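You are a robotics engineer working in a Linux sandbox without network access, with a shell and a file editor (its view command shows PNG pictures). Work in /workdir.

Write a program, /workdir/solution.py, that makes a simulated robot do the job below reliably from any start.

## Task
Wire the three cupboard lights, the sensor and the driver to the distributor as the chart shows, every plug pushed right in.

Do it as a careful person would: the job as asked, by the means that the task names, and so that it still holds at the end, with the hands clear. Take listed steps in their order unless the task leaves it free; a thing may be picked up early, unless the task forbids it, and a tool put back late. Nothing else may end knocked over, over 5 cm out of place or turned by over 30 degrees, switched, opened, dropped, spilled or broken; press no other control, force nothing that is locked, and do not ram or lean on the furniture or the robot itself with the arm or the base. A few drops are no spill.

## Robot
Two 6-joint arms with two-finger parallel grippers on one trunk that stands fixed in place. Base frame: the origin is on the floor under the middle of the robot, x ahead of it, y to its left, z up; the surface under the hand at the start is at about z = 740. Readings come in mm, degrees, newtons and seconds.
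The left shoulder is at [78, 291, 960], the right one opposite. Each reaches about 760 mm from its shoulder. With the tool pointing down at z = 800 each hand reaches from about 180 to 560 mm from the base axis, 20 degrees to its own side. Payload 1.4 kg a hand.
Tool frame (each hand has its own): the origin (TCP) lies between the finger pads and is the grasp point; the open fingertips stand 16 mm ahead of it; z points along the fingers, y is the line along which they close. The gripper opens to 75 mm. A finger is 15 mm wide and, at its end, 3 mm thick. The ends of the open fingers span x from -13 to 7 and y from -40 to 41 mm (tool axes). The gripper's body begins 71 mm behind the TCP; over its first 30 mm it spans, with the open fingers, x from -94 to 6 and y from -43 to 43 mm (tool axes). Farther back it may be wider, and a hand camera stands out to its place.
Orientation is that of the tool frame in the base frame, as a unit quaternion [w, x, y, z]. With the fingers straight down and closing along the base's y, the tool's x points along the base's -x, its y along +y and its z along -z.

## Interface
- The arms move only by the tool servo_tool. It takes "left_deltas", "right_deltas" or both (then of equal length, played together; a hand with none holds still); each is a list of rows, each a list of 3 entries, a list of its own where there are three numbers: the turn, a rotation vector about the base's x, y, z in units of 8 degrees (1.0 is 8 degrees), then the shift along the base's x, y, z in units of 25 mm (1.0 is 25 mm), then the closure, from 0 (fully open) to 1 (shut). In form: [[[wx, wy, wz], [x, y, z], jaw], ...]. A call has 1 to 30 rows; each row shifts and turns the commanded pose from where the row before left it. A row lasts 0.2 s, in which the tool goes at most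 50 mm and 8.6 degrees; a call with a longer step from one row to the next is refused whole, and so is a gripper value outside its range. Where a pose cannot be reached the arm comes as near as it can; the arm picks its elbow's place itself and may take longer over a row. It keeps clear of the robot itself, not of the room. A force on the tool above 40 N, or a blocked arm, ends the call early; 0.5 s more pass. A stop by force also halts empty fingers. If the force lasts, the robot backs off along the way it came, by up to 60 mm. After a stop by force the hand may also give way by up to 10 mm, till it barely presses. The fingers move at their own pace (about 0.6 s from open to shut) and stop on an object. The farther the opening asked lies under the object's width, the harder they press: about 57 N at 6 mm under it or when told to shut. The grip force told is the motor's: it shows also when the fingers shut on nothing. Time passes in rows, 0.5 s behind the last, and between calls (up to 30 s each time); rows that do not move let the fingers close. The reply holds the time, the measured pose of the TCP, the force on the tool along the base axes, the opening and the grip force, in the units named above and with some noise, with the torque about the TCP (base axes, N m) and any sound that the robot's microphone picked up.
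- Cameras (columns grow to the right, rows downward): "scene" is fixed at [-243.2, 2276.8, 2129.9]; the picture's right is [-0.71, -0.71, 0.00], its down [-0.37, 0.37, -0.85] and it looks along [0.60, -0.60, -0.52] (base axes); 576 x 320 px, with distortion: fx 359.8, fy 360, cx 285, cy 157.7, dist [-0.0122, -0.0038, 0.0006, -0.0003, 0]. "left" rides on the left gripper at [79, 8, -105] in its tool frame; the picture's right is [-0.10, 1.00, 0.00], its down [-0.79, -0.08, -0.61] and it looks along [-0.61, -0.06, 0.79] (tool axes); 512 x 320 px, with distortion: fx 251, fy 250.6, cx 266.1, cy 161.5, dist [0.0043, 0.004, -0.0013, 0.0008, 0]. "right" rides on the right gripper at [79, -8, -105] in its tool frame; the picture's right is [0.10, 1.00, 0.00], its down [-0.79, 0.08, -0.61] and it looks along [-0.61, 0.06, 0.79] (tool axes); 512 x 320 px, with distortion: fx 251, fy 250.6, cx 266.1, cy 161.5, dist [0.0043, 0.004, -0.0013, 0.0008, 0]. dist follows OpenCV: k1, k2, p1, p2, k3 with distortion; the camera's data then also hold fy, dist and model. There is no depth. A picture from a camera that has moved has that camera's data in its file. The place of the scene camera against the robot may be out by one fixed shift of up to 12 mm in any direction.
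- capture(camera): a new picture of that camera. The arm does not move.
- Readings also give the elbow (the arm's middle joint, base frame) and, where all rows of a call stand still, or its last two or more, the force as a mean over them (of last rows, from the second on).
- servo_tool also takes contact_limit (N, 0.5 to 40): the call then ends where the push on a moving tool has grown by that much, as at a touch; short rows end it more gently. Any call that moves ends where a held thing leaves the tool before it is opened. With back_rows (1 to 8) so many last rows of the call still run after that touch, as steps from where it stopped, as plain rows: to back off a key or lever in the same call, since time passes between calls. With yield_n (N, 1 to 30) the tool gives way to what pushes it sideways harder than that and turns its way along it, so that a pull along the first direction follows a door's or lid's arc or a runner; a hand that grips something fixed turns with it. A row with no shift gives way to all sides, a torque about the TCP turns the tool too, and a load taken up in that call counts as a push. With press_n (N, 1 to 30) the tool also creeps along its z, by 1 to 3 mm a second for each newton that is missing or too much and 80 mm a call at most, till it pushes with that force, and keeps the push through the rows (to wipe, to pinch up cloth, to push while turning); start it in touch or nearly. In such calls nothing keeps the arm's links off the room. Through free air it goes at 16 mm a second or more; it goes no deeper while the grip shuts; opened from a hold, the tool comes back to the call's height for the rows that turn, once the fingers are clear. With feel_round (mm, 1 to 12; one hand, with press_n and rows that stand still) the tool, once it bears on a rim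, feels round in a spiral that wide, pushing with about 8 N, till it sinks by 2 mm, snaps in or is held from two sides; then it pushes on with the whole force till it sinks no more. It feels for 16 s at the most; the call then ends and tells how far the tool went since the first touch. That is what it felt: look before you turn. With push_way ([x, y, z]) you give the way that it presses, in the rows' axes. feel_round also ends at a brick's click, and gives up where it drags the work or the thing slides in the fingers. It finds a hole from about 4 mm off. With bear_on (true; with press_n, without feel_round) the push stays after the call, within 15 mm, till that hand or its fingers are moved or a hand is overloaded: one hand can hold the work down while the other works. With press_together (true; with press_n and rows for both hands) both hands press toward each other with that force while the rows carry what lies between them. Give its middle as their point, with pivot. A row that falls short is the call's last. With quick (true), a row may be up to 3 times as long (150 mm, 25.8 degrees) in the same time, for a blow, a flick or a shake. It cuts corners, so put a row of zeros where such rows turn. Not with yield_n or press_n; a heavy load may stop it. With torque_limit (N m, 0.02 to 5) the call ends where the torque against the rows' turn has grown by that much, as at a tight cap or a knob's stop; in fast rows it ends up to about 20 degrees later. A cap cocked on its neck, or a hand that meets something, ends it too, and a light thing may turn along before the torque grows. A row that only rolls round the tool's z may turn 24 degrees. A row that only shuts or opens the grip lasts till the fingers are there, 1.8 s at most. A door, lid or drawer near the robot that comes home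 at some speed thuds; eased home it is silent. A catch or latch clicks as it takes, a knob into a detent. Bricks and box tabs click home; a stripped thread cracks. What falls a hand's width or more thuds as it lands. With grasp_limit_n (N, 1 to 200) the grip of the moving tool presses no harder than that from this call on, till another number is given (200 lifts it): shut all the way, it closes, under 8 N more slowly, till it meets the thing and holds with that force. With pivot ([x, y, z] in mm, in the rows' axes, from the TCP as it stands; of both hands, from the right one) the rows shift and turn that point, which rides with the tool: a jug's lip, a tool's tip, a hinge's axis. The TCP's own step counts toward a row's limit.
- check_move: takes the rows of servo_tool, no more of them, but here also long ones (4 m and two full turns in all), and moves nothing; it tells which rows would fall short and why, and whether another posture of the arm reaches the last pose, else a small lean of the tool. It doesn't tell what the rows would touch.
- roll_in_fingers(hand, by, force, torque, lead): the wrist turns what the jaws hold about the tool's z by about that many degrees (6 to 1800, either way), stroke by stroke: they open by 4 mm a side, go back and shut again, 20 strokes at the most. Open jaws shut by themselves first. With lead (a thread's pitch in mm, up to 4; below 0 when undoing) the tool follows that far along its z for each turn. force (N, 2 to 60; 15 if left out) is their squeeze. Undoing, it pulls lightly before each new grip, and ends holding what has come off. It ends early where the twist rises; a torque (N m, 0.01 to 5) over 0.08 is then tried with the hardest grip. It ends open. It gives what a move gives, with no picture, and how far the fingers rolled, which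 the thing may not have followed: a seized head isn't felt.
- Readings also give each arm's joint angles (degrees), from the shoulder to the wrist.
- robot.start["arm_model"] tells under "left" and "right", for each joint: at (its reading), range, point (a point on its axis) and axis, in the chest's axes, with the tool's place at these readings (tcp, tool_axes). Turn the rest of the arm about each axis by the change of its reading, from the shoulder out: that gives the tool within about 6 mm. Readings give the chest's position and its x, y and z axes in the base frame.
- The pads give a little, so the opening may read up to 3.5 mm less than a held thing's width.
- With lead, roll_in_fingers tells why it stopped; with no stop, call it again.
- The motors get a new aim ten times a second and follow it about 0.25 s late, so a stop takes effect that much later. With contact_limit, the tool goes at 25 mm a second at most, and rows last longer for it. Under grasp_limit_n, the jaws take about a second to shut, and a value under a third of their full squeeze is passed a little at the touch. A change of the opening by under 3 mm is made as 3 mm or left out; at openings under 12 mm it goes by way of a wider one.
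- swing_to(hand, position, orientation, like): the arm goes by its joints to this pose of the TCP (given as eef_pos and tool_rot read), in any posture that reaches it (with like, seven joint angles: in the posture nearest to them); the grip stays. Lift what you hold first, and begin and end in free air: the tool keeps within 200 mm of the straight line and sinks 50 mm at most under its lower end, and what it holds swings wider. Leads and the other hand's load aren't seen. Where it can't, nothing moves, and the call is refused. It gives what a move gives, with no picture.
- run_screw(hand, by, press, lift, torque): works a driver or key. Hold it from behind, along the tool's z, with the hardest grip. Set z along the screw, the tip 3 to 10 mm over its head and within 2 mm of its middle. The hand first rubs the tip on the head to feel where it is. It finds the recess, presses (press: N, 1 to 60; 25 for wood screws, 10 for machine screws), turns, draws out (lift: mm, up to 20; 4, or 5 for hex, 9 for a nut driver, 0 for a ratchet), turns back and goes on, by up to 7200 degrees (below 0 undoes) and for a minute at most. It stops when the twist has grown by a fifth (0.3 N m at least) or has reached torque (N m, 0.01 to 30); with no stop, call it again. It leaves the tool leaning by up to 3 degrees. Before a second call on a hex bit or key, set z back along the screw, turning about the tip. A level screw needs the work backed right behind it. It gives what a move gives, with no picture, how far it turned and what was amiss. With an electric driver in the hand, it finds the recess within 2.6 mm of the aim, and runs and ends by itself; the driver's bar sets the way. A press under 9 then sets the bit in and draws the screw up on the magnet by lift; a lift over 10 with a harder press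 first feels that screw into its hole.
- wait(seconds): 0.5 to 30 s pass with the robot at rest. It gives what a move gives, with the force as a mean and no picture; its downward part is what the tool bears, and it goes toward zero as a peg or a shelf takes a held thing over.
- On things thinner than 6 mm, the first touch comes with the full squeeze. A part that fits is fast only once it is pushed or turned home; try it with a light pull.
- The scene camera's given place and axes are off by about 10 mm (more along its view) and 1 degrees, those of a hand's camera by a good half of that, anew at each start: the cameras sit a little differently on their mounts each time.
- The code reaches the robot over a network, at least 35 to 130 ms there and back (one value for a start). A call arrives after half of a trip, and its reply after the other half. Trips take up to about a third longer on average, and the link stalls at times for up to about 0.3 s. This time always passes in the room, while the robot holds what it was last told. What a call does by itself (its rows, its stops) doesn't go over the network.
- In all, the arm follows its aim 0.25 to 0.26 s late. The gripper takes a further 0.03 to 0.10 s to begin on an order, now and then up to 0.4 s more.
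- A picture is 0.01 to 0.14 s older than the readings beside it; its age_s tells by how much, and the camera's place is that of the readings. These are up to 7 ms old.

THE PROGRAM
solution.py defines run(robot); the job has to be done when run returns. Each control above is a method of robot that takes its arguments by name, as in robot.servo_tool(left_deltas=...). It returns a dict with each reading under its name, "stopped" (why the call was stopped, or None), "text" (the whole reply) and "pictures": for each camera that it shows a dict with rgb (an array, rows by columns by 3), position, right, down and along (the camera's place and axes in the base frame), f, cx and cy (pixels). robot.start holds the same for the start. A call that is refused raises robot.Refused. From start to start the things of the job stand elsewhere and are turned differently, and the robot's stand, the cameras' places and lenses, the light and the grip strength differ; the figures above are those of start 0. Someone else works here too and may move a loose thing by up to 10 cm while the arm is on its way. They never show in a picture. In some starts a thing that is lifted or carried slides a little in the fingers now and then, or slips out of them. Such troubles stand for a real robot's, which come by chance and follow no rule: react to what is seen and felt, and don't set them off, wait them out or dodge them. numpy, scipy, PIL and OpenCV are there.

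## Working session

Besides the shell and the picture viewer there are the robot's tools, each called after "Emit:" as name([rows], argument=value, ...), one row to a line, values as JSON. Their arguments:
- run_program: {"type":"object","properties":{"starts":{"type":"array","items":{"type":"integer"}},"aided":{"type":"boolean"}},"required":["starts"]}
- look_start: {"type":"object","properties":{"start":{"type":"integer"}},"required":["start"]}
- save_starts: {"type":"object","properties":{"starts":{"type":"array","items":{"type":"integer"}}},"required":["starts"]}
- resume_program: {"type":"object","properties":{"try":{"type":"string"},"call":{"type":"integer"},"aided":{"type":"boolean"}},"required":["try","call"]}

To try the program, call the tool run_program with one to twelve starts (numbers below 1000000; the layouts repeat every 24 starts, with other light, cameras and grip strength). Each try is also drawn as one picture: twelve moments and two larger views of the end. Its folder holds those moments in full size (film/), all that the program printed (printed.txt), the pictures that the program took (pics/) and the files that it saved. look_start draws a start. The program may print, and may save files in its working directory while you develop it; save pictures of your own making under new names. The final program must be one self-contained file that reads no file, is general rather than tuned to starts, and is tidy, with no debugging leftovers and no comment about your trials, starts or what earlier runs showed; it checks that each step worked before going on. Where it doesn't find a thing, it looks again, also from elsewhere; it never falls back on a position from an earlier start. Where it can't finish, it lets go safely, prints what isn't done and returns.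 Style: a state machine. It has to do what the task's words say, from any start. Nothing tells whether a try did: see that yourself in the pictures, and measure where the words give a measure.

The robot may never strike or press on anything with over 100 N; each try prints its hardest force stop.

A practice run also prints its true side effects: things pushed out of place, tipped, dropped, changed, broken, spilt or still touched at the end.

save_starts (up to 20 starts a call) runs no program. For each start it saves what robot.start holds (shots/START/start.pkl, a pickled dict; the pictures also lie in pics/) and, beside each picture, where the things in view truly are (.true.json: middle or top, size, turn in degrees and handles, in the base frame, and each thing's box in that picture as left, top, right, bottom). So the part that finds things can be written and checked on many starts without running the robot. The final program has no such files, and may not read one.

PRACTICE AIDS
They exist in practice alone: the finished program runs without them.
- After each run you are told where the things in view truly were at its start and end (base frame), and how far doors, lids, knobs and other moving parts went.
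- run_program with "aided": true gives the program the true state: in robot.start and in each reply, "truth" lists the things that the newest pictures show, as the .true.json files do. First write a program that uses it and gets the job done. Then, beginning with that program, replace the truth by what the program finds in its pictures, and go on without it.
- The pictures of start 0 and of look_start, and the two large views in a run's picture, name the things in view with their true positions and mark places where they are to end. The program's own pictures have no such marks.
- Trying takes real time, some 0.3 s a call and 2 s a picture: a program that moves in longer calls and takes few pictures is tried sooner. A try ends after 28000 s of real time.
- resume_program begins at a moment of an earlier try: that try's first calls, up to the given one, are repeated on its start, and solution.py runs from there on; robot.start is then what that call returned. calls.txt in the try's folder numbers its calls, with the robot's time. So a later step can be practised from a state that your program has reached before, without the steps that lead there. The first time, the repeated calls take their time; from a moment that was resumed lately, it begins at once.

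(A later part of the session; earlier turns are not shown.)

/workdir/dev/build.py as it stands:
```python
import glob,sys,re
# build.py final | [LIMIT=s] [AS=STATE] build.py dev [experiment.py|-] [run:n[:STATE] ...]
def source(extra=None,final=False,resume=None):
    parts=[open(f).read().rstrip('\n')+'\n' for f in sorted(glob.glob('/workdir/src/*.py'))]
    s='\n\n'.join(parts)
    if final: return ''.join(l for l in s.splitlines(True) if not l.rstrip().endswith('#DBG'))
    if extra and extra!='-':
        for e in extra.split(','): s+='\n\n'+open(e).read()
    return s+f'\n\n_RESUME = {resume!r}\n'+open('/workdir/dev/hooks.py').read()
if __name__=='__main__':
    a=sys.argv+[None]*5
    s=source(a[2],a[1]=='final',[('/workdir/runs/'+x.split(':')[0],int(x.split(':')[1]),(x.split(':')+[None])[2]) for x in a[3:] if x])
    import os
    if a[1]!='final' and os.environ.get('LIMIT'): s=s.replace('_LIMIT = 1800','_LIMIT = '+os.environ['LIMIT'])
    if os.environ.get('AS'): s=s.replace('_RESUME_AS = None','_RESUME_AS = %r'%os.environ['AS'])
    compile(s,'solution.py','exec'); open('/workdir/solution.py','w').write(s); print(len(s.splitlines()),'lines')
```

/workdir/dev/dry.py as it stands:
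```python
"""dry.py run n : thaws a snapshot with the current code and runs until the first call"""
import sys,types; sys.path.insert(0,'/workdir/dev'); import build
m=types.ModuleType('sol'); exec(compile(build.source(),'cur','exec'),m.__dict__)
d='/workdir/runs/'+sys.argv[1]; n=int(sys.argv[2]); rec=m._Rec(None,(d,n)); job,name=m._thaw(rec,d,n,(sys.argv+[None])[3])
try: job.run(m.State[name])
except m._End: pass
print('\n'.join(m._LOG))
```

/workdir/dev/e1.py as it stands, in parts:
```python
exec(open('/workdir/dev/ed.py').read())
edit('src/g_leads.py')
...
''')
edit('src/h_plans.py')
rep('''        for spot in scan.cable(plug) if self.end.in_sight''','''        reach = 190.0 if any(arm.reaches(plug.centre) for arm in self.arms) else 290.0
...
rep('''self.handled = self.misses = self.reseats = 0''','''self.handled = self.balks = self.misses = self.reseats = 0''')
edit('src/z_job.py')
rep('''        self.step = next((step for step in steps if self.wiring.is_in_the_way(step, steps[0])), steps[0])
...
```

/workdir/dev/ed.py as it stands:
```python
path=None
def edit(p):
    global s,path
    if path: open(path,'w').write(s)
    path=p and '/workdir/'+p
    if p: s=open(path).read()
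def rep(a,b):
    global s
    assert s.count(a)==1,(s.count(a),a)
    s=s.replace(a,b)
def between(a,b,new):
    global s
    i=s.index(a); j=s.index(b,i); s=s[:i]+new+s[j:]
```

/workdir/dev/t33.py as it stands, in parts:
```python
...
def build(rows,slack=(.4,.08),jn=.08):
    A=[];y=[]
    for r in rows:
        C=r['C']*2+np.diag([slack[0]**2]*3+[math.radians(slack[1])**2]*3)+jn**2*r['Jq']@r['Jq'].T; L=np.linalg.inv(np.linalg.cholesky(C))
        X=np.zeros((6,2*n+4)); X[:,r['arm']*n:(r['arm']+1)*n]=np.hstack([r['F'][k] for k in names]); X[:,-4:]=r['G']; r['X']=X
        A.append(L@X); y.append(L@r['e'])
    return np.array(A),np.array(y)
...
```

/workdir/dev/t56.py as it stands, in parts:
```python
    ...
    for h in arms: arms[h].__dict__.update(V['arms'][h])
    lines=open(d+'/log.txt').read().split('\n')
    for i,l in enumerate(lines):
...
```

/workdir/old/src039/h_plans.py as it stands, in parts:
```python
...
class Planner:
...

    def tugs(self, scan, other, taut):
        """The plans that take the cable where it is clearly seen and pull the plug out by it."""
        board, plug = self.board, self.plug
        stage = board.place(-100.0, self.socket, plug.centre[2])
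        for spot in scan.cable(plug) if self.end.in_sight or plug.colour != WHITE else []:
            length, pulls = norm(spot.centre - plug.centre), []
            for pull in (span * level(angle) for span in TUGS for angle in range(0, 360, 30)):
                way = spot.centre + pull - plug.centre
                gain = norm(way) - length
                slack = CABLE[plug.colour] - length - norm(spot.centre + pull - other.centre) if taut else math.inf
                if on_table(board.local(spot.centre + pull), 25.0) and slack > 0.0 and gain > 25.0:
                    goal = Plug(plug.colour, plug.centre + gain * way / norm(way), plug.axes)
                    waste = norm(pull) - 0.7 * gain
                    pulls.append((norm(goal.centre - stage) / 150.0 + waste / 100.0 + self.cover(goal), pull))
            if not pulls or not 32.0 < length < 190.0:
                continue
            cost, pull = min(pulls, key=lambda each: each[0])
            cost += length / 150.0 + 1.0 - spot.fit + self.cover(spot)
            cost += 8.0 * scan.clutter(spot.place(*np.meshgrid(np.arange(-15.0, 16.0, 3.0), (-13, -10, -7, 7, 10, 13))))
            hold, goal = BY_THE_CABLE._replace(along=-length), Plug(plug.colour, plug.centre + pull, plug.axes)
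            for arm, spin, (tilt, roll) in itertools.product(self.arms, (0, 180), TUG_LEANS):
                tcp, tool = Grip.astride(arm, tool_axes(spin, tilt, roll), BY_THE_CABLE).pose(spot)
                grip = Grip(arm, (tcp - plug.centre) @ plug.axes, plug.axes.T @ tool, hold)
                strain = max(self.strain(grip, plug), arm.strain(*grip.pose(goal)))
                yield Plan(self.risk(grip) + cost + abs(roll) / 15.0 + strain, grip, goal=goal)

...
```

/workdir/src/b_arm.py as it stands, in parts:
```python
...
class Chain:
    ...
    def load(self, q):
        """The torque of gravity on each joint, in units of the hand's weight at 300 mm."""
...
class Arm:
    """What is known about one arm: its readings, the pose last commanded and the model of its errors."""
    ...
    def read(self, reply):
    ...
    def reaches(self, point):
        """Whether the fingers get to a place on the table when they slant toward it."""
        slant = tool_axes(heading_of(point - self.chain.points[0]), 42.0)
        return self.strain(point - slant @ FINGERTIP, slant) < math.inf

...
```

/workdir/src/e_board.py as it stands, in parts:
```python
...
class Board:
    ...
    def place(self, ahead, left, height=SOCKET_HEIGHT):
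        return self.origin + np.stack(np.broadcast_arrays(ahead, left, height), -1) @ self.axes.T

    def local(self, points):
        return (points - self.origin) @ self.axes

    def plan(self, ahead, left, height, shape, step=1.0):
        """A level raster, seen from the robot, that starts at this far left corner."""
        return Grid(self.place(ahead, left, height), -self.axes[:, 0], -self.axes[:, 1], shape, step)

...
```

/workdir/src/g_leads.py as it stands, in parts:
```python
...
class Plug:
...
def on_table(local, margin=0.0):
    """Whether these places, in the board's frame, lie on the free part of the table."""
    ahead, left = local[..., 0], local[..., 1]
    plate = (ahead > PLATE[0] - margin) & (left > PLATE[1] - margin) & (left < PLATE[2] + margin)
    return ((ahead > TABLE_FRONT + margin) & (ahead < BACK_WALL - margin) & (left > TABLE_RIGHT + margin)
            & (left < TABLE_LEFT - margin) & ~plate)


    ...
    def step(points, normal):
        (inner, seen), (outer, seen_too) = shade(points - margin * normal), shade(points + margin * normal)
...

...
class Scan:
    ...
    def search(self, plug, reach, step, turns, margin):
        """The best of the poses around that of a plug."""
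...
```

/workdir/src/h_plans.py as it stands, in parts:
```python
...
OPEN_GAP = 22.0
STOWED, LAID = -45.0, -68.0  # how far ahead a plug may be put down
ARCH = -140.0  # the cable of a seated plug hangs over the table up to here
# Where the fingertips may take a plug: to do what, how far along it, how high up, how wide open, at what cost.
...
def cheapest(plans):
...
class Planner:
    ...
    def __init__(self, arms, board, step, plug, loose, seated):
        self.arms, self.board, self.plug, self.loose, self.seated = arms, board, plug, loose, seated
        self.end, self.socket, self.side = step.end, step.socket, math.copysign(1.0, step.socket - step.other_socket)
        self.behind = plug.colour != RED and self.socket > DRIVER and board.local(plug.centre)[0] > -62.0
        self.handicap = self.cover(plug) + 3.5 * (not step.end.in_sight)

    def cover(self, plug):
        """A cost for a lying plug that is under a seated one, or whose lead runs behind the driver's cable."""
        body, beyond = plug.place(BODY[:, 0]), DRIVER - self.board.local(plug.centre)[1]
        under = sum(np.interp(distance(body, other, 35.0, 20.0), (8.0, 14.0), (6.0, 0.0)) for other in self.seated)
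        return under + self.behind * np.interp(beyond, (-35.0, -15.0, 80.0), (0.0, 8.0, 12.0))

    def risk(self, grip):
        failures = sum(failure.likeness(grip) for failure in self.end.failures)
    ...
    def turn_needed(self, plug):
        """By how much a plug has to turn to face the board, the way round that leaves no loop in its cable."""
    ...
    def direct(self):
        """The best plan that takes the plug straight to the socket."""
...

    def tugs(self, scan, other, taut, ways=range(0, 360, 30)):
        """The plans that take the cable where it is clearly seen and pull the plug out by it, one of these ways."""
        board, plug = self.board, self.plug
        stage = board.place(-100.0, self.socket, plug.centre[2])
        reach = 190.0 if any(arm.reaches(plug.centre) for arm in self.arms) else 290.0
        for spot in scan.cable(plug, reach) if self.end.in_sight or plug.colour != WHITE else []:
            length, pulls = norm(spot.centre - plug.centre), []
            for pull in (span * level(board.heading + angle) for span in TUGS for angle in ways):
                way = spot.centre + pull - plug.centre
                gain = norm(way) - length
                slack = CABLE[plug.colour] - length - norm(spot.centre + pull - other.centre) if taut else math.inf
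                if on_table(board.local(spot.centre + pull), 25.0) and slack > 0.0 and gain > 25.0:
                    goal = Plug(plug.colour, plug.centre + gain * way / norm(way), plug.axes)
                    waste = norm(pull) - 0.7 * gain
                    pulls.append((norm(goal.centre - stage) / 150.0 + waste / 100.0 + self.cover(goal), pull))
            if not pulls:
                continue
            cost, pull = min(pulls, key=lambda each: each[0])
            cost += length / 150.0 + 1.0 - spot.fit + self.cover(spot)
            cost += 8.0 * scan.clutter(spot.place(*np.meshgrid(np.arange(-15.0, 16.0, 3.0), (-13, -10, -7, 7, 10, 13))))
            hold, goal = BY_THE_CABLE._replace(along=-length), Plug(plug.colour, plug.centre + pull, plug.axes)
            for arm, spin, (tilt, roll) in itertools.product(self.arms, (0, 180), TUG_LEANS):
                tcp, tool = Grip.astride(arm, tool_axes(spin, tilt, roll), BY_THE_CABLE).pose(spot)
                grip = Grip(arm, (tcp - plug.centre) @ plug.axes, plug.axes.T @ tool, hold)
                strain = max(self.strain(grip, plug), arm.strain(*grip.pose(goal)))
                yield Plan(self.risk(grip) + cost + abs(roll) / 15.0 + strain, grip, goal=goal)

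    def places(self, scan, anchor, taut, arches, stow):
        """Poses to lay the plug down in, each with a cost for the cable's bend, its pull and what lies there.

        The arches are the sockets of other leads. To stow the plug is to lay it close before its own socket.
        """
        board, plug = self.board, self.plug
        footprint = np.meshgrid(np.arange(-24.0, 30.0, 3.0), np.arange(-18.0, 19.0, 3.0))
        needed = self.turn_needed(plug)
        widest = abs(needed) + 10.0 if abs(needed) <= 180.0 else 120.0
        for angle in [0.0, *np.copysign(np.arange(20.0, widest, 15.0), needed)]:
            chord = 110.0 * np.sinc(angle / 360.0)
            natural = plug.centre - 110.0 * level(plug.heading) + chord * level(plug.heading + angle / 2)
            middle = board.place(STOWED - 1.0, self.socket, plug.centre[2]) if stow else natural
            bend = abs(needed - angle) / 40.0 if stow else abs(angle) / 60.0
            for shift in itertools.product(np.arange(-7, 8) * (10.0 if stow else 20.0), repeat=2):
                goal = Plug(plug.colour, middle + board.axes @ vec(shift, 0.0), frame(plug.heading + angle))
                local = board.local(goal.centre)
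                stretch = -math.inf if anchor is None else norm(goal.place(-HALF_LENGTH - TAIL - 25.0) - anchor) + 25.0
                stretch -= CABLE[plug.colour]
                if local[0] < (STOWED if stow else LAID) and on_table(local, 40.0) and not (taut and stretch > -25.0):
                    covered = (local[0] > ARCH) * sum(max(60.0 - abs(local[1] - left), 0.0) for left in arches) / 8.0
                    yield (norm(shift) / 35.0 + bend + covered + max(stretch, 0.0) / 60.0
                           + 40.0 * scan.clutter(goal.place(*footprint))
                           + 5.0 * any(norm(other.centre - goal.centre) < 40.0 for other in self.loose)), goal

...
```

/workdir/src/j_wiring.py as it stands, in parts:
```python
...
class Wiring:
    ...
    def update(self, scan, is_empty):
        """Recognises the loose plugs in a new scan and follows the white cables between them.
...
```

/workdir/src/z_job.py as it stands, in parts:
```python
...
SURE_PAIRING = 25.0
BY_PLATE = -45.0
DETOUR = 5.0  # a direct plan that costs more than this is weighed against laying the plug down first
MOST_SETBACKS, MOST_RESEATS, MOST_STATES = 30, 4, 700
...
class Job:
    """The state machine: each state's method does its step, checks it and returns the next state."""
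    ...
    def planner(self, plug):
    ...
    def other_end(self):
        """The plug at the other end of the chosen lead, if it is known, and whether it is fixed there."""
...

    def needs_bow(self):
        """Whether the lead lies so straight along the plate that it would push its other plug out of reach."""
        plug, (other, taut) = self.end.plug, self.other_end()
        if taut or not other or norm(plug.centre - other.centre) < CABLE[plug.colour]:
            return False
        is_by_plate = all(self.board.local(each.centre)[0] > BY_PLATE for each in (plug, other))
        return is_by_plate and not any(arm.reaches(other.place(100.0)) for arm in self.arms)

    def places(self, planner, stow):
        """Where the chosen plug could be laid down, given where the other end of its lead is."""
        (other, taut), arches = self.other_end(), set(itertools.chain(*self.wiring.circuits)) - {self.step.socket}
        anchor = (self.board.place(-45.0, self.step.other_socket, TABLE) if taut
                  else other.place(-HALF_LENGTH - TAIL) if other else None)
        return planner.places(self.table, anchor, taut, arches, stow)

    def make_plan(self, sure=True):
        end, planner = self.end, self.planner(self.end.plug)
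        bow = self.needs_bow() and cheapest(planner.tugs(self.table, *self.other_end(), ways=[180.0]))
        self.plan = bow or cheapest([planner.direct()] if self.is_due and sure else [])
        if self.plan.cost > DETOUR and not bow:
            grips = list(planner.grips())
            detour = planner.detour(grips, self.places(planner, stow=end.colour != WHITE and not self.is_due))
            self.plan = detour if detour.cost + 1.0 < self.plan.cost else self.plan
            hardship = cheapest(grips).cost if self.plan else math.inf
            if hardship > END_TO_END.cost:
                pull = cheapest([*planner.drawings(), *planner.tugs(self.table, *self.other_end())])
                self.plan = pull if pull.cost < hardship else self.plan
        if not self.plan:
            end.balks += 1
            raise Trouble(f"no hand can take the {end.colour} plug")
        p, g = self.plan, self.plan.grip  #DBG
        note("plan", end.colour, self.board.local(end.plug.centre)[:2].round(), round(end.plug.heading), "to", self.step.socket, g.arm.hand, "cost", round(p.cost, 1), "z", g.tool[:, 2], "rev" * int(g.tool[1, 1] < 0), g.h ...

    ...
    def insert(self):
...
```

View /workdir/view/a.png

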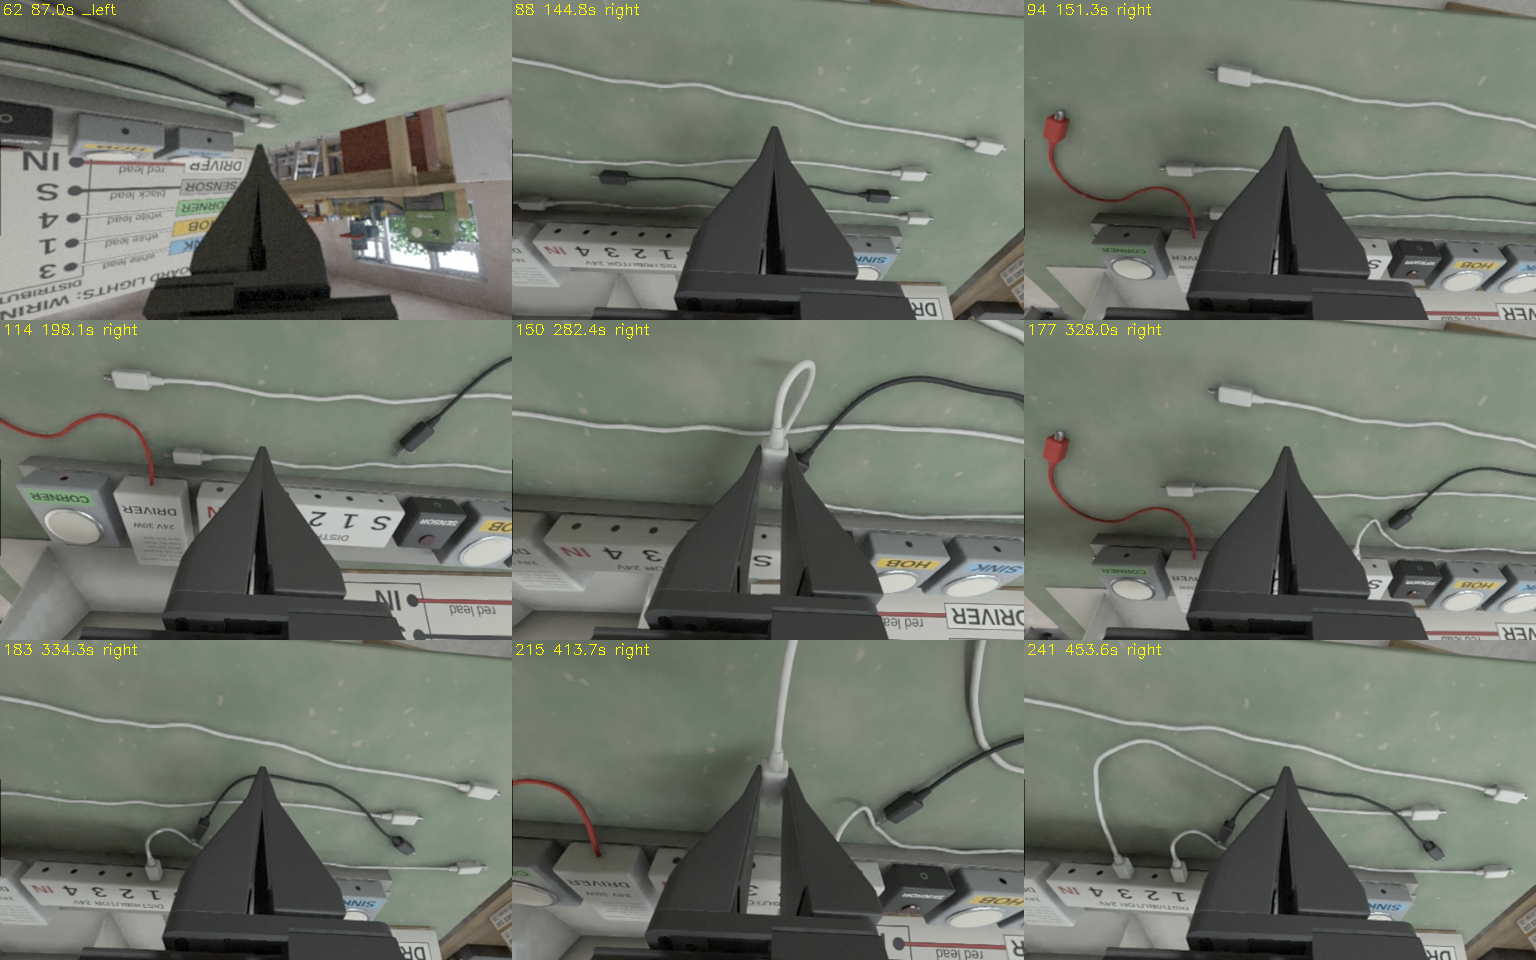

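```bash
cd /workdir && python3 - <<'E'
exec(open('/workdir/dev/ed.py').read())
edit('src/z_job.py')
between('    def needs_bow(self):','    def places(self, planner, stow):','')
rep('''        bow = self.needs_bow() and cheapest(planner.tugs(self.table, *self.other_end(), ways=[180.0]))
        self.plan = bow or cheapest([planner.direct()] if self.is_due and sure else [])
        if self.plan.cost > DETOUR and not bow:
''','''        self.plan = cheapest([planner.direct()] if self.is_due and sure and not planner.needs_bow else [])
        if self.plan.cost > DETOUR:
''')
rep('''BY_PLATE = -45.0
''','')
edit('src/h_plans.py')
rep('''    def tugs(self, scan, other, taut, ways=range(0, 360, 30)):
        """The plans that take the cable where it is clearly seen and pull the plug out by it, one of these ways."""
        board, plug = self.board, self.plug
''','''    def tugs(self, scan, other, taut):
        """The plans that take the cable where it is clearly seen and pull the plug out by it."""
        board, plug, ways = self.board, self.plug, [180] if self.needs_bow else range(0, 360, 30)
''')
rep('''STOWED, LAID = -45.0, -68.0  # how far ahead a plug may be put down
''','''STOWED, LAID, BOWED = -45.0, -68.0, -120.0  # how far ahead a plug may be put down
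BOW_PULL = 45.0  # how far a lead's other plug is at least dragged along when the lead is drawn into a bow
''')
rep('''        self.handicap = self.cover(plug) + 3.5 * (not step.end.in_sight)
''','''        self.handicap = self.cover(plug) + 3.5 * (not step.end.in_sight)
        self.needs_bow = not (step.end.handled or step.end.balks) and self.may_stray(step.other)

    def may_stray(self, other):
        """Whether a lead's other plug could be pushed along the plate and out of reach, unless the lead is bowed."""
        is_loose = other is not None and other.socket is None and other.in_sight
        is_by_plate = is_loose and other.colour == WHITE and self.board.local(other.plug.centre)[0] > STOWED
        return is_by_plate and not any(arm.reaches(other.plug.place(100.0)) for arm in self.arms)
''')
rep('''                if local[0] < (STOWED if stow else LAID) and on_table(local, 40.0) and not (taut and stretch > -25.0):
''','''                fits = stretch > BOW_PULL if self.needs_bow else not (taut and stretch > -25.0)
                if fits and local[0] < limit and on_table(local, 40.0):
''')
rep('''        needed = self.turn_needed(plug)
''','''        needed, limit = self.turn_needed(plug), STOWED if stow else BOWED if self.needs_bow else LAID
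''')
edit(None)
E
for a in "040_start275 115" "040_start347 108" "040_start299 106" "040_start323 109" "033_start227 111" "032_start203 109"; do python3 dev/dry.py $a CHOOSE | grep plan | cut -c1-400; done
cat > dev/t54.py <<'E'
"""which CHOOSE states now need a bow"""
import sys,types,glob,pickle,io; sys.path.insert(0,'/workdir/dev'); import build, numpy as np
m=types.ModuleType('sol'); exec(compile(build.source(),'cur','exec'),m.__dict__)
class U(pickle.Unpickler):
    def persistent_load(s,p): return getattr(m,p[1]) if p[0]=='class' else None
for d in sorted(glob.glob('/workdir/runs/03[23]_*')):
    start=pickle.load(open(d+'/calls.pkl','rb'))[0]; arms=[m.Arm(start,h) for h in m.HANDS]
    for n,name,sn in pickle.load(open(d+'/snaps.pkl','rb')):
        if name!='INSPECT': continue
        job=m.Job.__new__(m.Job); job.__dict__.update(U(io.BytesIO(sn['job'])).load()); job.arms=arms; job.end.balks=0
        if job.planner(job.end.plug).needs_bow: print(d[-3:],n,job.board.local(job.end.plug.centre)[:2].round(),job.board.local(job.step.other.plug.centre)[:2].round())
E
python3 dev/t54.py
```

```text
[115 189s] plan white [ -21. -114.] -135 to 48.0 right cost 11.1 z [-0.17364818  0.23824656 -0.95555475] rev PICK along -3 roll 0.0 goal ([-128.0, -167.0], -100)
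[108 175s] plan white [ -21. -114.] -135 to 48.0 right cost 11.3 z [-0.17364818  0.23824656 -0.95555475] rev PICK along -3 roll 0.0 goal ([-142.0, -172.0], -115)
[106 175s] plan white [ -21. -114.] -134 to 48.0 right cost 11.1 z [-0.17364818  0.23824656 -0.95555475] rev PICK along -3 roll 0.0 goal ([-142.0, -151.0], -114)
[109 177s] plan white [ -20. -114.] -134 to 48.0 right cost 10.8 z [-0.17364818  0.23824656 -0.95555475] rev PICK along -3 roll 0.0 goal ([-141.0, -150.0], -114)
[111 182s] plan white [ -20. -114.] -135 to 48.0 right cost 10.9 z [-0.17364818  0.23824656 -0.95555475] rev PICK along -3 roll 0.0 goal ([-128.0, -166.0], -100)
[109 171s] plan white [ -20. -114.] -132 to 48.0 right cost 10.9 z [-0.17364818  0.23824656 -0.95555475] rev PICK along -3 roll 0.0 goal ([-141.0, -151.0], -112)
203 109 [ -20. -114.] [-27. 360.]
227 111 [ -20. -114.] [-27. 360.]
```

```bash
cd /workdir && LIMIT=2600 python3 dev/build.py dev - && python3 -c "import ast;ast.parse(open('solution.py').read())"
```

```text
2467 lines
```

Emit:
run_program(starts=[371,395,419,443,252,253,254,255])

```text
start 371: the program ran to its end; ended at 2180 s after 1148 calls; force stops 0; side effects: none; picture: runs/041_start371/film.png
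truly, at the start (base frame, mm): white lead middle [486.0, -97.0, 742.0]; white plug middle [302.0, -246.0, 746.0], turned 28.0 degrees; white lead middle [571.0, -217.0, 742.0]; white plug middle [407.0, -388.0, 746.0], turned 26.0 degrees; white lead middle [495.0, -194.0, 742.0]; white plug middle [658.0, -23.0, 746.0], turned -153.0 degrees; white plug middle [332.0, -365.0, 746.0], turned 31.0 degrees; black lead middle [559.0, -173.0, 743.0]; black plug middle [668.0, -66.0, 746.0], turned -158.0 degrees; black plug middle [447.0, -278.0, 746.0], turned 55.0 degrees; red lead middle [310.0, -446.0, 747.0]; red plug middle [226.0, -413.0, 746.0], turned 6.0 degrees; manifold leaflet middle [530.0, -615.0, 873.0], turned 45.0 degrees
truly, at the end (base frame, mm): white lead middle [313.0, -320.0, 754.0]; white plug middle [458.0, -345.0, 771.0], turned -33.0 degrees; white plug middle [334.0, -469.0, 772.0], turned 136.0 degrees; white lead middle [535.0, -204.0, 755.0]; white plug middle [643.0, -161.0, 771.0], turned -135.0 degrees; white plug middle [525.0, -277.0, 771.0], turned -2.0 degrees; white lead middle [522.0, -154.0, 752.0]; white plug middle [702.0, -101.0, 771.0], turned 45.0 degrees; white plug middle [481.0, -322.0, 771.0], turned -49.0 degrees; black lead middle [509.0, -185.0, 762.0]; black plug middle [592.0, -214.0, 772.0], turned 137.0 degrees; black plug middle [550.0, -256.0, 771.0], turned 10.0 degrees; red lead middle [377.0, -351.0, 758.0]; red plug middle [436.0, -368.0, 772.0], turned 142.0 degrees; manifold leaflet middle [530.0, -615.0, 873.0], turned 45.0 degrees
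Could not plug it in: the plug does not go home.
Could not let go and get clear: a lead holds the right hand back.
Could not plug it in: the plug does not go home.
Could not let go and get clear: a lead holds the right hand back.
Could not pick up the plug: something lies under the fingers.
Could not plug it in: the plug does not go home.
Could not pick up the plug: something lies under the fingers.
Could not pick up the plug: something lies under the fingers.
Could not pick up the plug: something lies under the fingers.
Done: all nine plugs are in.

start 395: the program ran to its end; ended at 2212 s after 1218 calls; force stops 0; side effects: none; picture: runs/041_start395/film.png
truly, at the start (base frame, mm): white lead middle [486.0, -97.0, 742.0]; white plug middle [671.0, 49.0, 746.0], turned -135.0 degrees; white plug middle [302.0, -246.0, 746.0], turned 28.0 degrees; white lead middle [571.0, -217.0, 742.0]; white plug middle [407.0, -388.0, 746.0], turned 26.0 degrees; white lead middle [495.0, -194.0, 742.0]; white plug middle [658.0, -23.0, 746.0], turned -153.0 degrees; white plug middle [332.0, -365.0, 746.0], turned 31.0 degrees; black lead middle [559.0, -173.0, 743.0]; black plug middle [668.0, -66.0, 746.0], turned -158.0 degrees; black plug middle [447.0, -278.0, 746.0], turned 55.0 degrees; red lead middle [310.0, -446.0, 747.0]; manifold leaflet middle [530.0, -615.0, 873.0], turned 45.0 degrees
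truly, at the end (base frame, mm): white lead middle [310.0, -325.0, 753.0]; white plug middle [458.0, -345.0, 771.0], turned -17.0 degrees; white plug middle [334.0, -469.0, 771.0], turned 154.0 degrees; white lead middle [481.0, -190.0, 753.0]; white plug middle [642.0, -161.0, 771.0], turned 43.0 degrees; white plug middle [526.0, -277.0, 771.0], turned -19.0 degrees; white lead middle [521.0, -157.0, 750.0]; white plug middle [702.0, -101.0, 771.0], turned 47.0 degrees; white plug middle [481.0, -322.0, 771.0], turned -32.0 degrees; black lead middle [515.0, -174.0, 757.0]; black plug middle [592.0, -214.0, 771.0], turned 93.0 degrees; black plug middle [550.0, -256.0, 771.0], turned -102.0 degrees; red lead middle [370.0, -345.0, 759.0]; red plug middle [436.0, -368.0, 772.0], turned 139.0 degrees; manifold leaflet middle [530.0, -615.0, 873.0], turned 45.0 degrees
Could not look closely at the plug: the white plug is not where it was.
Could not look closely at the plug: the white plug is not where it was.
Could not choose the next plug: no hand can take the white plug.
Could not look closely at the plug: the white plug is not where it was.
Could not look closely at the plug: the white plug is not where it was.
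Could not look closely at the plug: the white plug is not where it was.
Could not look closely at the plug: the white plug is not where it was.
Could not look closely at the plug: the white plug is not where it was.
Could not choose the next plug: no hand can take the white plug.
Could not look closely at the plug: the white plug is not where it was.
Could not look closely at the plug: the white plug is not where it was.
Could not look closely at the plug: the white plug is not where it was.
Done: all nine plugs are in.

start 419: the program ran to its end; ended at 1982 s after 1027 calls; force stops 0; side effects: none; picture: runs/041_start419/film.png
truly, at the start (base frame, mm): white lead middle [486.0, -97.0, 742.0]; white plug middle [302.0, -246.0, 746.0], turned 28.0 degrees; white lead middle [571.0, -217.0, 742.0]; white plug middle [407.0, -388.0, 746.0], turned 26.0 degrees; white lead middle [495.0, -194.0, 742.0]; white plug middle [658.0, -23.0, 746.0], turned -153.0 degrees; white plug middle [332.0, -365.0, 746.0], turned 31.0 degrees; black lead middle [559.0, -173.0, 743.0]; black plug middle [668.0, -66.0, 746.0], turned -158.0 degrees; black plug middle [447.0, -278.0, 746.0], turned 55.0 degrees; red lead middle [310.0, -446.0, 747.0]; red plug middle [226.0, -413.0, 746.0], turned 6.0 degrees; manifold leaflet middle [530.0, -615.0, 873.0], turned 45.0 degrees
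truly, at the end (base frame, mm): white lead middle [309.0, -325.0, 752.0]; white plug middle [458.0, -345.0, 771.0], turned -115.0 degrees; white plug middle [334.0, -469.0, 771.0], turned -139.0 degrees; white lead middle [483.0, -188.0, 762.0]; white plug middle [643.0, -160.0, 771.0], turned -137.0 degrees; white plug middle [526.0, -277.0, 771.0], turned 12.0 degrees; white lead middle [528.0, -153.0, 751.0]; white plug middle [702.0, -101.0, 771.0], turned 45.0 degrees; white plug middle [481.0, -322.0, 771.0], turned -75.0 degrees; black lead middle [508.0, -188.0, 758.0]; black plug middle [592.0, -215.0, 771.0], turned -163.0 degrees; black plug middle [550.0, -256.0, 771.0], turned -118.0 degrees; red lead middle [369.0, -346.0, 757.0]; red plug middle [435.0, -368.0, 771.0], turned -179.0 degrees; manifold leaflet middle [530.0, -615.0, 873.0], turned 45.0 degrees
Could not look closely at the plug: the white plug is not where it was.
Could not plug it in: the plug does not go home.
Could not choose the next plug: no hand can take the black plug.
Done: all nine plugs are in.

start 443: the program ran to its end; ended at 2000 s after 1072 calls; force stops 0; side effects: none; picture: runs/041_start443/film.png
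truly, at the start (base frame, mm): white lead middle [486.0, -97.0, 742.0]; white plug middle [671.0, 49.0, 746.0], turned -135.0 degrees; white plug middle [302.0, -246.0, 746.0], turned 28.0 degrees; white lead middle [571.0, -217.0, 742.0]; white plug middle [736.0, -48.0, 746.0], turned -143.0 degrees; white plug middle [407.0, -388.0, 746.0], turned 26.0 degrees; white lead middle [495.0, -194.0, 742.0]; white plug middle [658.0, -23.0, 746.0], turned -153.0 degrees; white plug middle [332.0, -365.0, 746.0], turned 31.0 degrees; black lead middle [559.0, -173.0, 743.0]; black plug middle [668.0, -66.0, 746.0], turned -158.0 degrees; black plug middle [447.0, -278.0, 746.0], turned 55.0 degrees; red lead middle [310.0, -446.0, 747.0]; red plug middle [226.0, -413.0, 746.0], turned 6.0 degrees; manifold leaflet middle [530.0, -615.0, 873.0], turned 45.0 degrees
truly, at the end (base frame, mm): white lead middle [315.0, -318.0, 756.0]; white plug middle [458.0, -344.0, 771.0], turned 79.0 degrees; white plug middle [335.0, -469.0, 771.0], turned 45.0 degrees; white lead middle [544.0, -215.0, 770.0]; white plug middle [642.0, -160.0, 771.0], turned -136.0 degrees; white plug middle [526.0, -277.0, 771.0], turned -130.0 degrees; white lead middle [517.0, -155.0, 754.0]; white plug middle [702.0, -101.0, 771.0], turned 45.0 degrees; white plug middle [481.0, -322.0, 771.0], turned -44.0 degrees; black lead middle [515.0, -175.0, 759.0]; black plug middle [592.0, -215.0, 771.0], turned 105.0 degrees; black plug middle [549.0, -254.0, 771.0], turned 55.0 degrees; red lead middle [367.0, -347.0, 759.0]; red plug middle [436.0, -368.0, 772.0], turned 143.0 degrees; manifold leaflet middle [530.0, -615.0, 873.0], turned 45.0 degrees
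Could not plug it in: the plug does not go home.
Could not pick up the plug: something lies under the fingers.
Could not pick up the plug: something lies under the fingers.
Could not plug it in: the plug does not go home.
Could not pick up the plug: something lies under the fingers.
Done: all nine plugs are in.

start 252: the program ran to its end; ended at 1457 s after 917 calls; force stops 0; side effects: none; picture: runs/041_start252/film.png
truly, at the start (base frame, mm): white lead middle [311.0, 198.0, 742.0]; white plug middle [311.0, 434.0, 746.0], turned -89.0 degrees; white plug middle [315.0, -37.0, 746.0], turned 80.0 degrees; white lead middle [301.0, 101.0, 743.0]; white plug middle [334.0, 333.0, 746.0], turned 167.0 degrees; white plug middle [274.0, -133.0, 746.0], turned 73.0 degrees; white lead middle [401.0, 166.0, 742.0]; white plug middle [404.0, 402.0, 746.0], turned -112.0 degrees; white plug middle [398.0, -70.0, 746.0], turned 72.0 degrees; black lead middle [456.0, 103.0, 743.0]; black plug middle [442.0, 256.0, 746.0], turned -107.0 degrees; black plug middle [468.0, -50.0, 746.0], turned 106.0 degrees; red lead middle [436.0, -198.0, 747.0]; red plug middle [359.0, -231.0, 746.0], turned 40.0 degrees
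truly, at the end (base frame, mm): white lead middle [372.0, 171.0, 752.0]; white plug middle [468.0, 324.0, 771.0], turned -72.0 degrees; white plug middle [468.0, 12.0, 771.0], turned 18.0 degrees; white lead middle [349.0, -102.0, 753.0]; white plug middle [468.0, -20.0, 771.0], turned 43.0 degrees; white plug middle [468.0, -195.0, 771.0], turned 165.0 degrees; white lead middle [407.0, 195.0, 757.0]; white plug middle [468.0, 241.0, 772.0], turned -168.0 degrees; white plug middle [468.0, 75.0, 771.0], turned -86.0 degrees; black lead middle [392.0, 136.0, 752.0]; black plug middle [470.0, 167.0, 771.0], turned -51.0 degrees; black plug middle [470.0, 108.0, 771.0], turned -160.0 degrees; red lead middle [405.0, -89.0, 757.0]; red plug middle [468.0, -52.0, 771.0], turned 110.0 degrees; blue rag middle [38.0, -629.0, 843.0], its own corners [[142.0, -509.0, 843.0], [-75.0, -523.0, 844.0], [-63.0, -742.0, 843.0], [155.0, -729.0, 844.0]], 100% lying open
Could not plug it in: the plug does not go home.
Could not plug it in: the plug does not go home.
Could not plug it in: the plug does not go home.
Done: all nine plugs are in.

start 253: the program ran to its end; ended at 1360 s after 807 calls; force stops 0; side effects: none; picture: runs/041_start253/film.png
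truly, at the start (base frame, mm): white lead middle [280.0, 129.0, 742.0]; white plug middle [286.0, 365.0, 746.0], turned -85.0 degrees; white plug middle [276.0, -107.0, 746.0], turned 78.0 degrees; white lead middle [396.0, 188.0, 742.0]; white plug middle [455.0, 417.0, 746.0], turned -125.0 degrees; white plug middle [339.0, -41.0, 746.0], turned 48.0 degrees; white lead middle [464.0, 39.0, 742.0]; white plug middle [467.0, 275.0, 746.0], turned -109.0 degrees; white plug middle [457.0, -197.0, 746.0], turned 70.0 degrees; black lead middle [448.0, 130.0, 743.0]; black plug middle [445.0, 283.0, 746.0], turned -114.0 degrees; black plug middle [454.0, -24.0, 746.0], turned 108.0 degrees; red lead middle [417.0, -201.0, 747.0]; red plug middle [324.0, -241.0, 746.0], turned 15.0 degrees
truly, at the end (base frame, mm): white lead middle [349.0, -105.0, 753.0]; white plug middle [468.0, -20.0, 771.0], turned 70.0 degrees; white plug middle [468.0, -195.0, 772.0], turned -162.0 degrees; white lead middle [374.0, 174.0, 751.0]; white plug middle [468.0, 12.0, 771.0], turned 105.0 degrees; white lead middle [450.0, 83.0, 756.0]; white plug middle [468.0, 76.0, 771.0], turned -80.0 degrees; black lead middle [387.0, 142.0, 758.0]; black plug middle [471.0, 167.0, 771.0], turned -128.0 degrees; black plug middle [470.0, 108.0, 771.0], turned 54.0 degrees; red lead middle [465.0, -67.0, 758.0]; red plug middle [466.0, -53.0, 772.0], turned -172.0 degrees; blue rag middle [38.0, -629.0, 843.0], its own corners [[142.0, -509.0, 843.0], [-75.0, -523.0, 844.0], [-63.0, -742.0, 843.0], [155.0, -729.0, 844.0]], 100% lying open
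Could not pick up the plug: something lies under the fingers.
Could not pick up the plug: something lies under the fingers.
Done: all nine plugs are in.

start 254: the program ran to its end; ended at 1083 s after 676 calls; force stops 0; side effects: none; picture: runs/041_start254/film.png
truly, at the start (base frame, mm): white lead middle [353.0, 39.0, 742.0]; white plug middle [306.0, 270.0, 746.0], turned -69.0 degrees; white plug middle [402.0, -192.0, 746.0], turned 89.0 degrees; white lead middle [417.0, 160.0, 743.0]; white plug middle [468.0, 390.0, 746.0], turned -93.0 degrees; white plug middle [350.0, -65.0, 747.0], turned 69.0 degrees; white lead middle [371.0, 128.0, 742.0]; white plug middle [339.0, 361.0, 746.0], turned -107.0 degrees; white plug middle [406.0, -105.0, 746.0], turned 88.0 degrees; black lead middle [440.0, 82.0, 744.0]; black plug middle [391.0, 227.0, 747.0], turned -69.0 degrees; black plug middle [470.0, -68.0, 746.0], turned -158.0 degrees; red lead middle [418.0, -189.0, 747.0]; red plug middle [321.0, -207.0, 746.0], turned 75.0 degrees
truly, at the end (base frame, mm): white lead middle [348.0, -103.0, 754.0]; white plug middle [468.0, -20.0, 771.0], turned 34.0 degrees; white plug middle [468.0, -195.0, 772.0], turned 170.0 degrees; white lead middle [413.0, 167.0, 753.0]; white plug middle [468.0, 76.0, 771.0], turned 154.0 degrees; white lead middle [397.0, 174.0, 751.0]; white plug middle [468.0, 12.0, 771.0], turned 63.0 degrees; black lead middle [387.0, 145.0, 758.0]; black plug middle [470.0, 167.0, 771.0], turned 145.0 degrees; black plug middle [470.0, 108.0, 771.0], turned 32.0 degrees; red lead middle [404.0, -84.0, 759.0]; red plug middle [468.0, -52.0, 772.0], turned 177.0 degrees; blue rag middle [38.0, -629.0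, 843.0], its own corners [[143.0, -509.0, 843.0], [-75.0, -523.0, 844.0], [-62.0, -742.0, 843.0], [155.0, -729.0, 844.0]], 100% lying open
Done: all nine plugs are in.

start 255: the program ran to its end; ended at 1102 s after 667 calls; force stops 0; side effects: none; picture: runs/041_start255/film.png
truly, at the start (base frame, mm): white lead middle [321.0, 155.0, 742.0]; white plug middle [328.0, 391.0, 746.0], turned -78.0 degrees; white plug middle [310.0, -81.0, 746.0], turned 75.0 degrees; white lead middle [303.0, 65.0, 743.0]; white plug middle [326.0, 299.0, 750.0], turned 4.0 degrees; white plug middle [281.0, -171.0, 746.0], turned 20.0 degrees; white lead middle [376.0, 69.0, 742.0]; white plug middle [366.0, 305.0, 746.0], turned -109.0 degrees; white plug middle [385.0, -168.0, 746.0], turned 75.0 degrees; black lead middle [437.0, 57.0, 743.0]; black plug middle [446.0, 210.0, 746.0], turned -115.0 degrees; black plug middle [426.0, -96.0, 746.0], turned 97.0 degrees; red lead middle [426.0, -235.0, 747.0]; red plug middle [341.0, -237.0, 746.0], turned 55.0 degrees
truly, at the end (base frame, mm): white lead middle [372.0, 120.0, 752.0]; white plug middle [468.0, 275.0, 771.0], turned 3.0 degrees; white plug middle [468.0, -38.0, 771.0], turned -133.0 degrees; white lead middle [349.0, -156.0, 753.0]; white plug middle [468.0, -70.0, 771.0], turned -175.0 degrees; white plug middle [468.0, -245.0, 771.0], turned -171.0 degrees; white lead middle [410.0, 104.0, 752.0]; white plug middle [468.0, 191.0, 771.0], turned 135.0 degrees; white plug middle [468.0, 26.0, 771.0], turned -175.0 degrees; black lead middle [387.0, 93.0, 758.0]; black plug middle [470.0, 117.0, 771.0], turned 160.0 degrees; black plug middle [470.0, 58.0, 771.0], turned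 -36.0 degrees; red lead middle [406.0, -131.0, 754.0]; red plug middle [468.0, -102.0, 771.0], turned -110.0 degrees; blue rag middle [38.0, -679.0, 843.0], its own corners [[142.0, -559.0, 843.0], [-75.0, -573.0, 844.0], [-63.0, -792.0, 843.0], [155.0, -779.0, 844.0]], 100% lying open
Done: all nine plugs are in.
```

```bash
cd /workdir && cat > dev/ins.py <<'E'
"""ins.py RUN..: every insertion in short"""
import sys,re,glob
for d in sorted(sum([glob.glob('/workdir/runs/'+p) for p in sys.argv[2:]],[])):
    rows=[];cur=None;sock=None;n=ok=0
    for l in open(d+'/log.txt'):
        t=l.split('] ',1)[-1].strip()
        k=re.search(r'plan (\w+) .* to (-?[\d.]+) (\w+)',t)
        if k: sock=f"{k[1][0]}{float(k[2]):.0f}{k[3][0]}"
        if t.startswith('in hand'): cur=[l.split()[0][1:],sock,'hand',' '.join(t.split()[2:7]),'off',None,0]
        if t.startswith('offsets') and cur: cur[5]=re.sub(r'array|\.0,|[()\[\],]','',t[8:])[:46]; cur[6]+=1
        if t.startswith('probe') and cur: cur.append(re.sub(r'[()\[\],]','',t))
        if t.startswith('push') and cur: last=re.sub(r' +',' ',t)
        if t.startswith('eased') and cur:
            good='snap' in t; n+=1; ok+=good
            if not good or sys.argv[1]=='all' or (rows and rows[-1][1]==sock and not rows[-1][-1].endswith('snap')): rows.append(cur+[last[:44],'snap' if good else 'MISS'])
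            cur=None
    print(d.split('/')[-1],ok,'of',n)
    for r in rows: print('  ',*r)
E
python3 dev/ins.py bad '041_*'
```

```text
041_start252 9 of 16
   605 r-80r hand 0.0 0.0 -0.5 2.15 12.1 off 16  0.2 -0.1 -80 0.  0.1 1 probe 0.0 1.2 0.0 0 push 10 [ 5.65 -6.52 0.61] [-14.2 -1.7 1. ] MISS
   627 r-80r hand 0.0 0.0 -0.5 2.17 12.1 off 16 -0.2  0.9 -80 0.1 0.6 1 probe 0.0 3.8 0.0 0 push 10 [ 5.86 -7.14 -2.28] [-13.8 -2.3 0.1] MISS
   686 r-80r hand 0.0 0.0 -0.5 2.22 12.1 off 16 0.2 0.3 -80 -0.1  0.2 1 probe 0.0 1.5 0.0 0 push 10 [ 5.15 -6.65 0.3 ] [-14.1 -2.5 1. ] MISS
   713 r-80r hand 0.0 -0.35 0.0 2.1 12.1 off 16 -0.6  0.5 -80 -0.5  0.3 1 probe 2.2 2.5 0.0 0 push 10 [ 4.26 -8.37 -0.27] [-14.9 -2.6 1.7] MISS
   769 r-80r hand 0.0 0.0 0.5 2.21 12.1 off 16 -0.4  0.4 -80 -0.4  0.2 1 probe -2.2 2.5 0.0 0 push 4 [ 9.83 -4.8 -7.07] [-2.1 1.6 0.6] MISS
   791 r-80r hand 0.0 0.0 0.5 2.17 12.1 off 16 -0.5  0.3 -80 -0.5  0.2 1 probe 0.0 1.5 6.0 0 push 10.0 [ 4.35 -6.53 1.24] [-13.6 -0.2 2.9 MISS
   850 r-80r hand 0.0 0.0 2.0 2.11 12.1 off 16 0.1 0.3 -80 0.  0.2 1 probe 0.0 1.5 -6.0 0 push 10 [ 5.22 -6.67 -0.65] [-14.4 -1.7 0.2] MISS
   872 r-80r hand 0.0 0.0 2.0 2.08 12.1 off 16 -0.6  0.6 -80 -0.5  0.3 1 probe 0.0 -2.0 0.0 0 push 10.0 [-0.37 -5.96 2.29] [-13.3 -0.4 0.6 snap
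041_start253 9 of 9
041_start254 9 of 9
041_start255 9 of 10
   239 w-48l hand 0.0 0.0 -3.0 1.2 12.1 off 16 0.8 0.1 -48 0.6 0.1 1 probe 0.0 1.2 0.0 0 push 4 [10.39 3.62 -9.61] [-1. -2.5 0.4] MISS
   256 w-48l hand 0.0 0.0 -3.0 1.21 12.1 off 16 0.5 0.5 -48 0.5 0.5 1 probe 0.0 3.8 0.0 0 push 10 [ 0.93 3.06 -2.33] [-15.3 5. -2.6] s snap
041_start371 9 of 15
   361 w-223r hand 11.0 0.31 -2.5 1.1 12.0 off -223 -0.6  1.6 1 probe 0.0 1.2 0.0 0 push 4 [13.54 -0.01 -6.6 ] [-2.4 3.2 1.2] MISS
   377 w-223r hand 11.0 0.31 -2.5 1.18 12.0 off -223 -0.2  1.3 1 probe 0.0 3.8 0.0 0 push 10.0 [20.45 -1.08 -0.16] [-1.7 -0.3 1.4 MISS
   436 w-223r hand 8.0 0.13 -2.0 1.22 12.2 off -223 0.4 1.1 1 probe 0.0 1.5 0.0 0 push 4 [12.82 0.41 -6.9 ] [-2.1 0.5 0.6] MISS
   453 w-223r hand 10.0 0.25 -2.0 1.2 12.0 off -223 -0.1  1.5 1 probe 2.2 2.5 0.0 0 push 10 [13.55 2.67 -8.39] [-10.6 10.8 0.1] MISS
   501 w-223r hand 0.0 0.0 0.5 0.8 12.0 off -223 -0.1  1.4 1 probe -2.2 2.5 0.0 0 push 10 [ 0.8 3.17 -1.05] [-9.7 9.6 -1.8] sn snap
   840 b139r hand 0.0 0.35 7.0 1.38 12.2 off 139 1.1 2.3 1 probe 0.0 1.2 0.0 0 push 10.0 [10.35 0.13 -0.87] [-10.1 7.5 0.5] MISS
   866 b139r hand -1.0 0.66 6.0 1.38 12.0 off 139 0.8 2.3 1 probe 0.0 3.8 0.0 0 push 4 [11.56 0.36 -7.35] [0.9 4.3 1. ] MISS
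   917 b139r hand 0.0 0.35 3.5 1.37 12.2 off 139 0.8 2.  1 probe 0.0 1.5 0.0 0 push 10.0 [-3.07 -2.61 -1.42] [-7.9 6.1 -0.3 snap
041_start395 9 of 9
041_start419 9 of 12
   642 w297r hand 1.0 0.12 -1.5 1.11 11.9 off 297 -0.7  0.2 1 probe 0.0 1.2 0.0 36 push 10.0 [7.05 1.94 0.47] [-10.1 7.4 1. ] MISS
   670 w297r hand 1.0 0.12 -3.0 1.08 11.9 off 297 -0.4  0.5 1 probe 0.0 3.8 0.0 36 push 10.0 [ 7.09 6.72 -6.37] [-10.4 7. 1.1] MISS
   745 w297r hand 0.0 0.0 2.5 0.5 11.9 off  1 probe 0.0 1.5 0.0 36 push 10.0 [-4.28 -2.6 -0.05] [-7.8 7.3 -0.6] snap
   918 b139r hand 0.0 0.35 1.5 1.66 11.9 off 139 0.2 1.4 1 probe 0.0 1.2 0.0 0 push 10.0 [13.45 2.09 -3.79] [-10. 9.8 1.4] MISS
   943 b139r hand 0.0 0.35 1.5 1.59 11.9 off 139 -0.2  1.3 1 probe 0.0 3.8 0.0 0 push 10.0 [-0.21 -0.72 -2.73] [-12.8 6.5 -1. snap
041_start443 8 of 13
   633 b80r hand 1.0 0.12 -2.5 1.12 12.2 off 80 -0.4  2.1 16 -0.5  2.2 1 probe 0.0 1.2 0.0 0 push 1.5 [16.4 -3.42 -9.26] [-5.5 1. 1.3] MISS
   654 b80r hand 1.0 0.12 1.5 1.24 11.8 off 80 3.  0.6 16 -0.5  2.  1 probe 0.0 3.8 0.0 0 push 10.0 [11.9 2.6 -6.48] [-10.4 9.8 1.6] MISS
   707 b80r hand 0.0 0.0 0.0 1.38 12.2 off 80 0.  1.9 16 -0.2  2.3 1 probe 0.0 1.5 0.0 0 push 10.0 [ 0.49 -0.65 -3.06] [-8.7 7.6 0. ] MISS
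   865 b139r hand 0.0 0.0 2.0 0.96 11.8 off  2 probe 0.0 1.2 0.0 0 push 1.5 [12.5 -8.81 -3.54] [-3.7 2.1 1. ] MISS
   889 b139r hand 0.0 0.0 2.0 1.0 11.8 off  2 probe 0.0 3.8 0.0 0 push 4 [ 12.64 -4.57 -11.36] [2.1 5.2 0.4] MISS
   977 b139r hand 0.0 0.0 1.5 1.41 11.8 off 139 0.1 2.  1 probe 0.0 1.5 0.0 0 push 10.0 [-0.63 -1.41 -1.3 ] [-11.1 5.8 -1. snap
```

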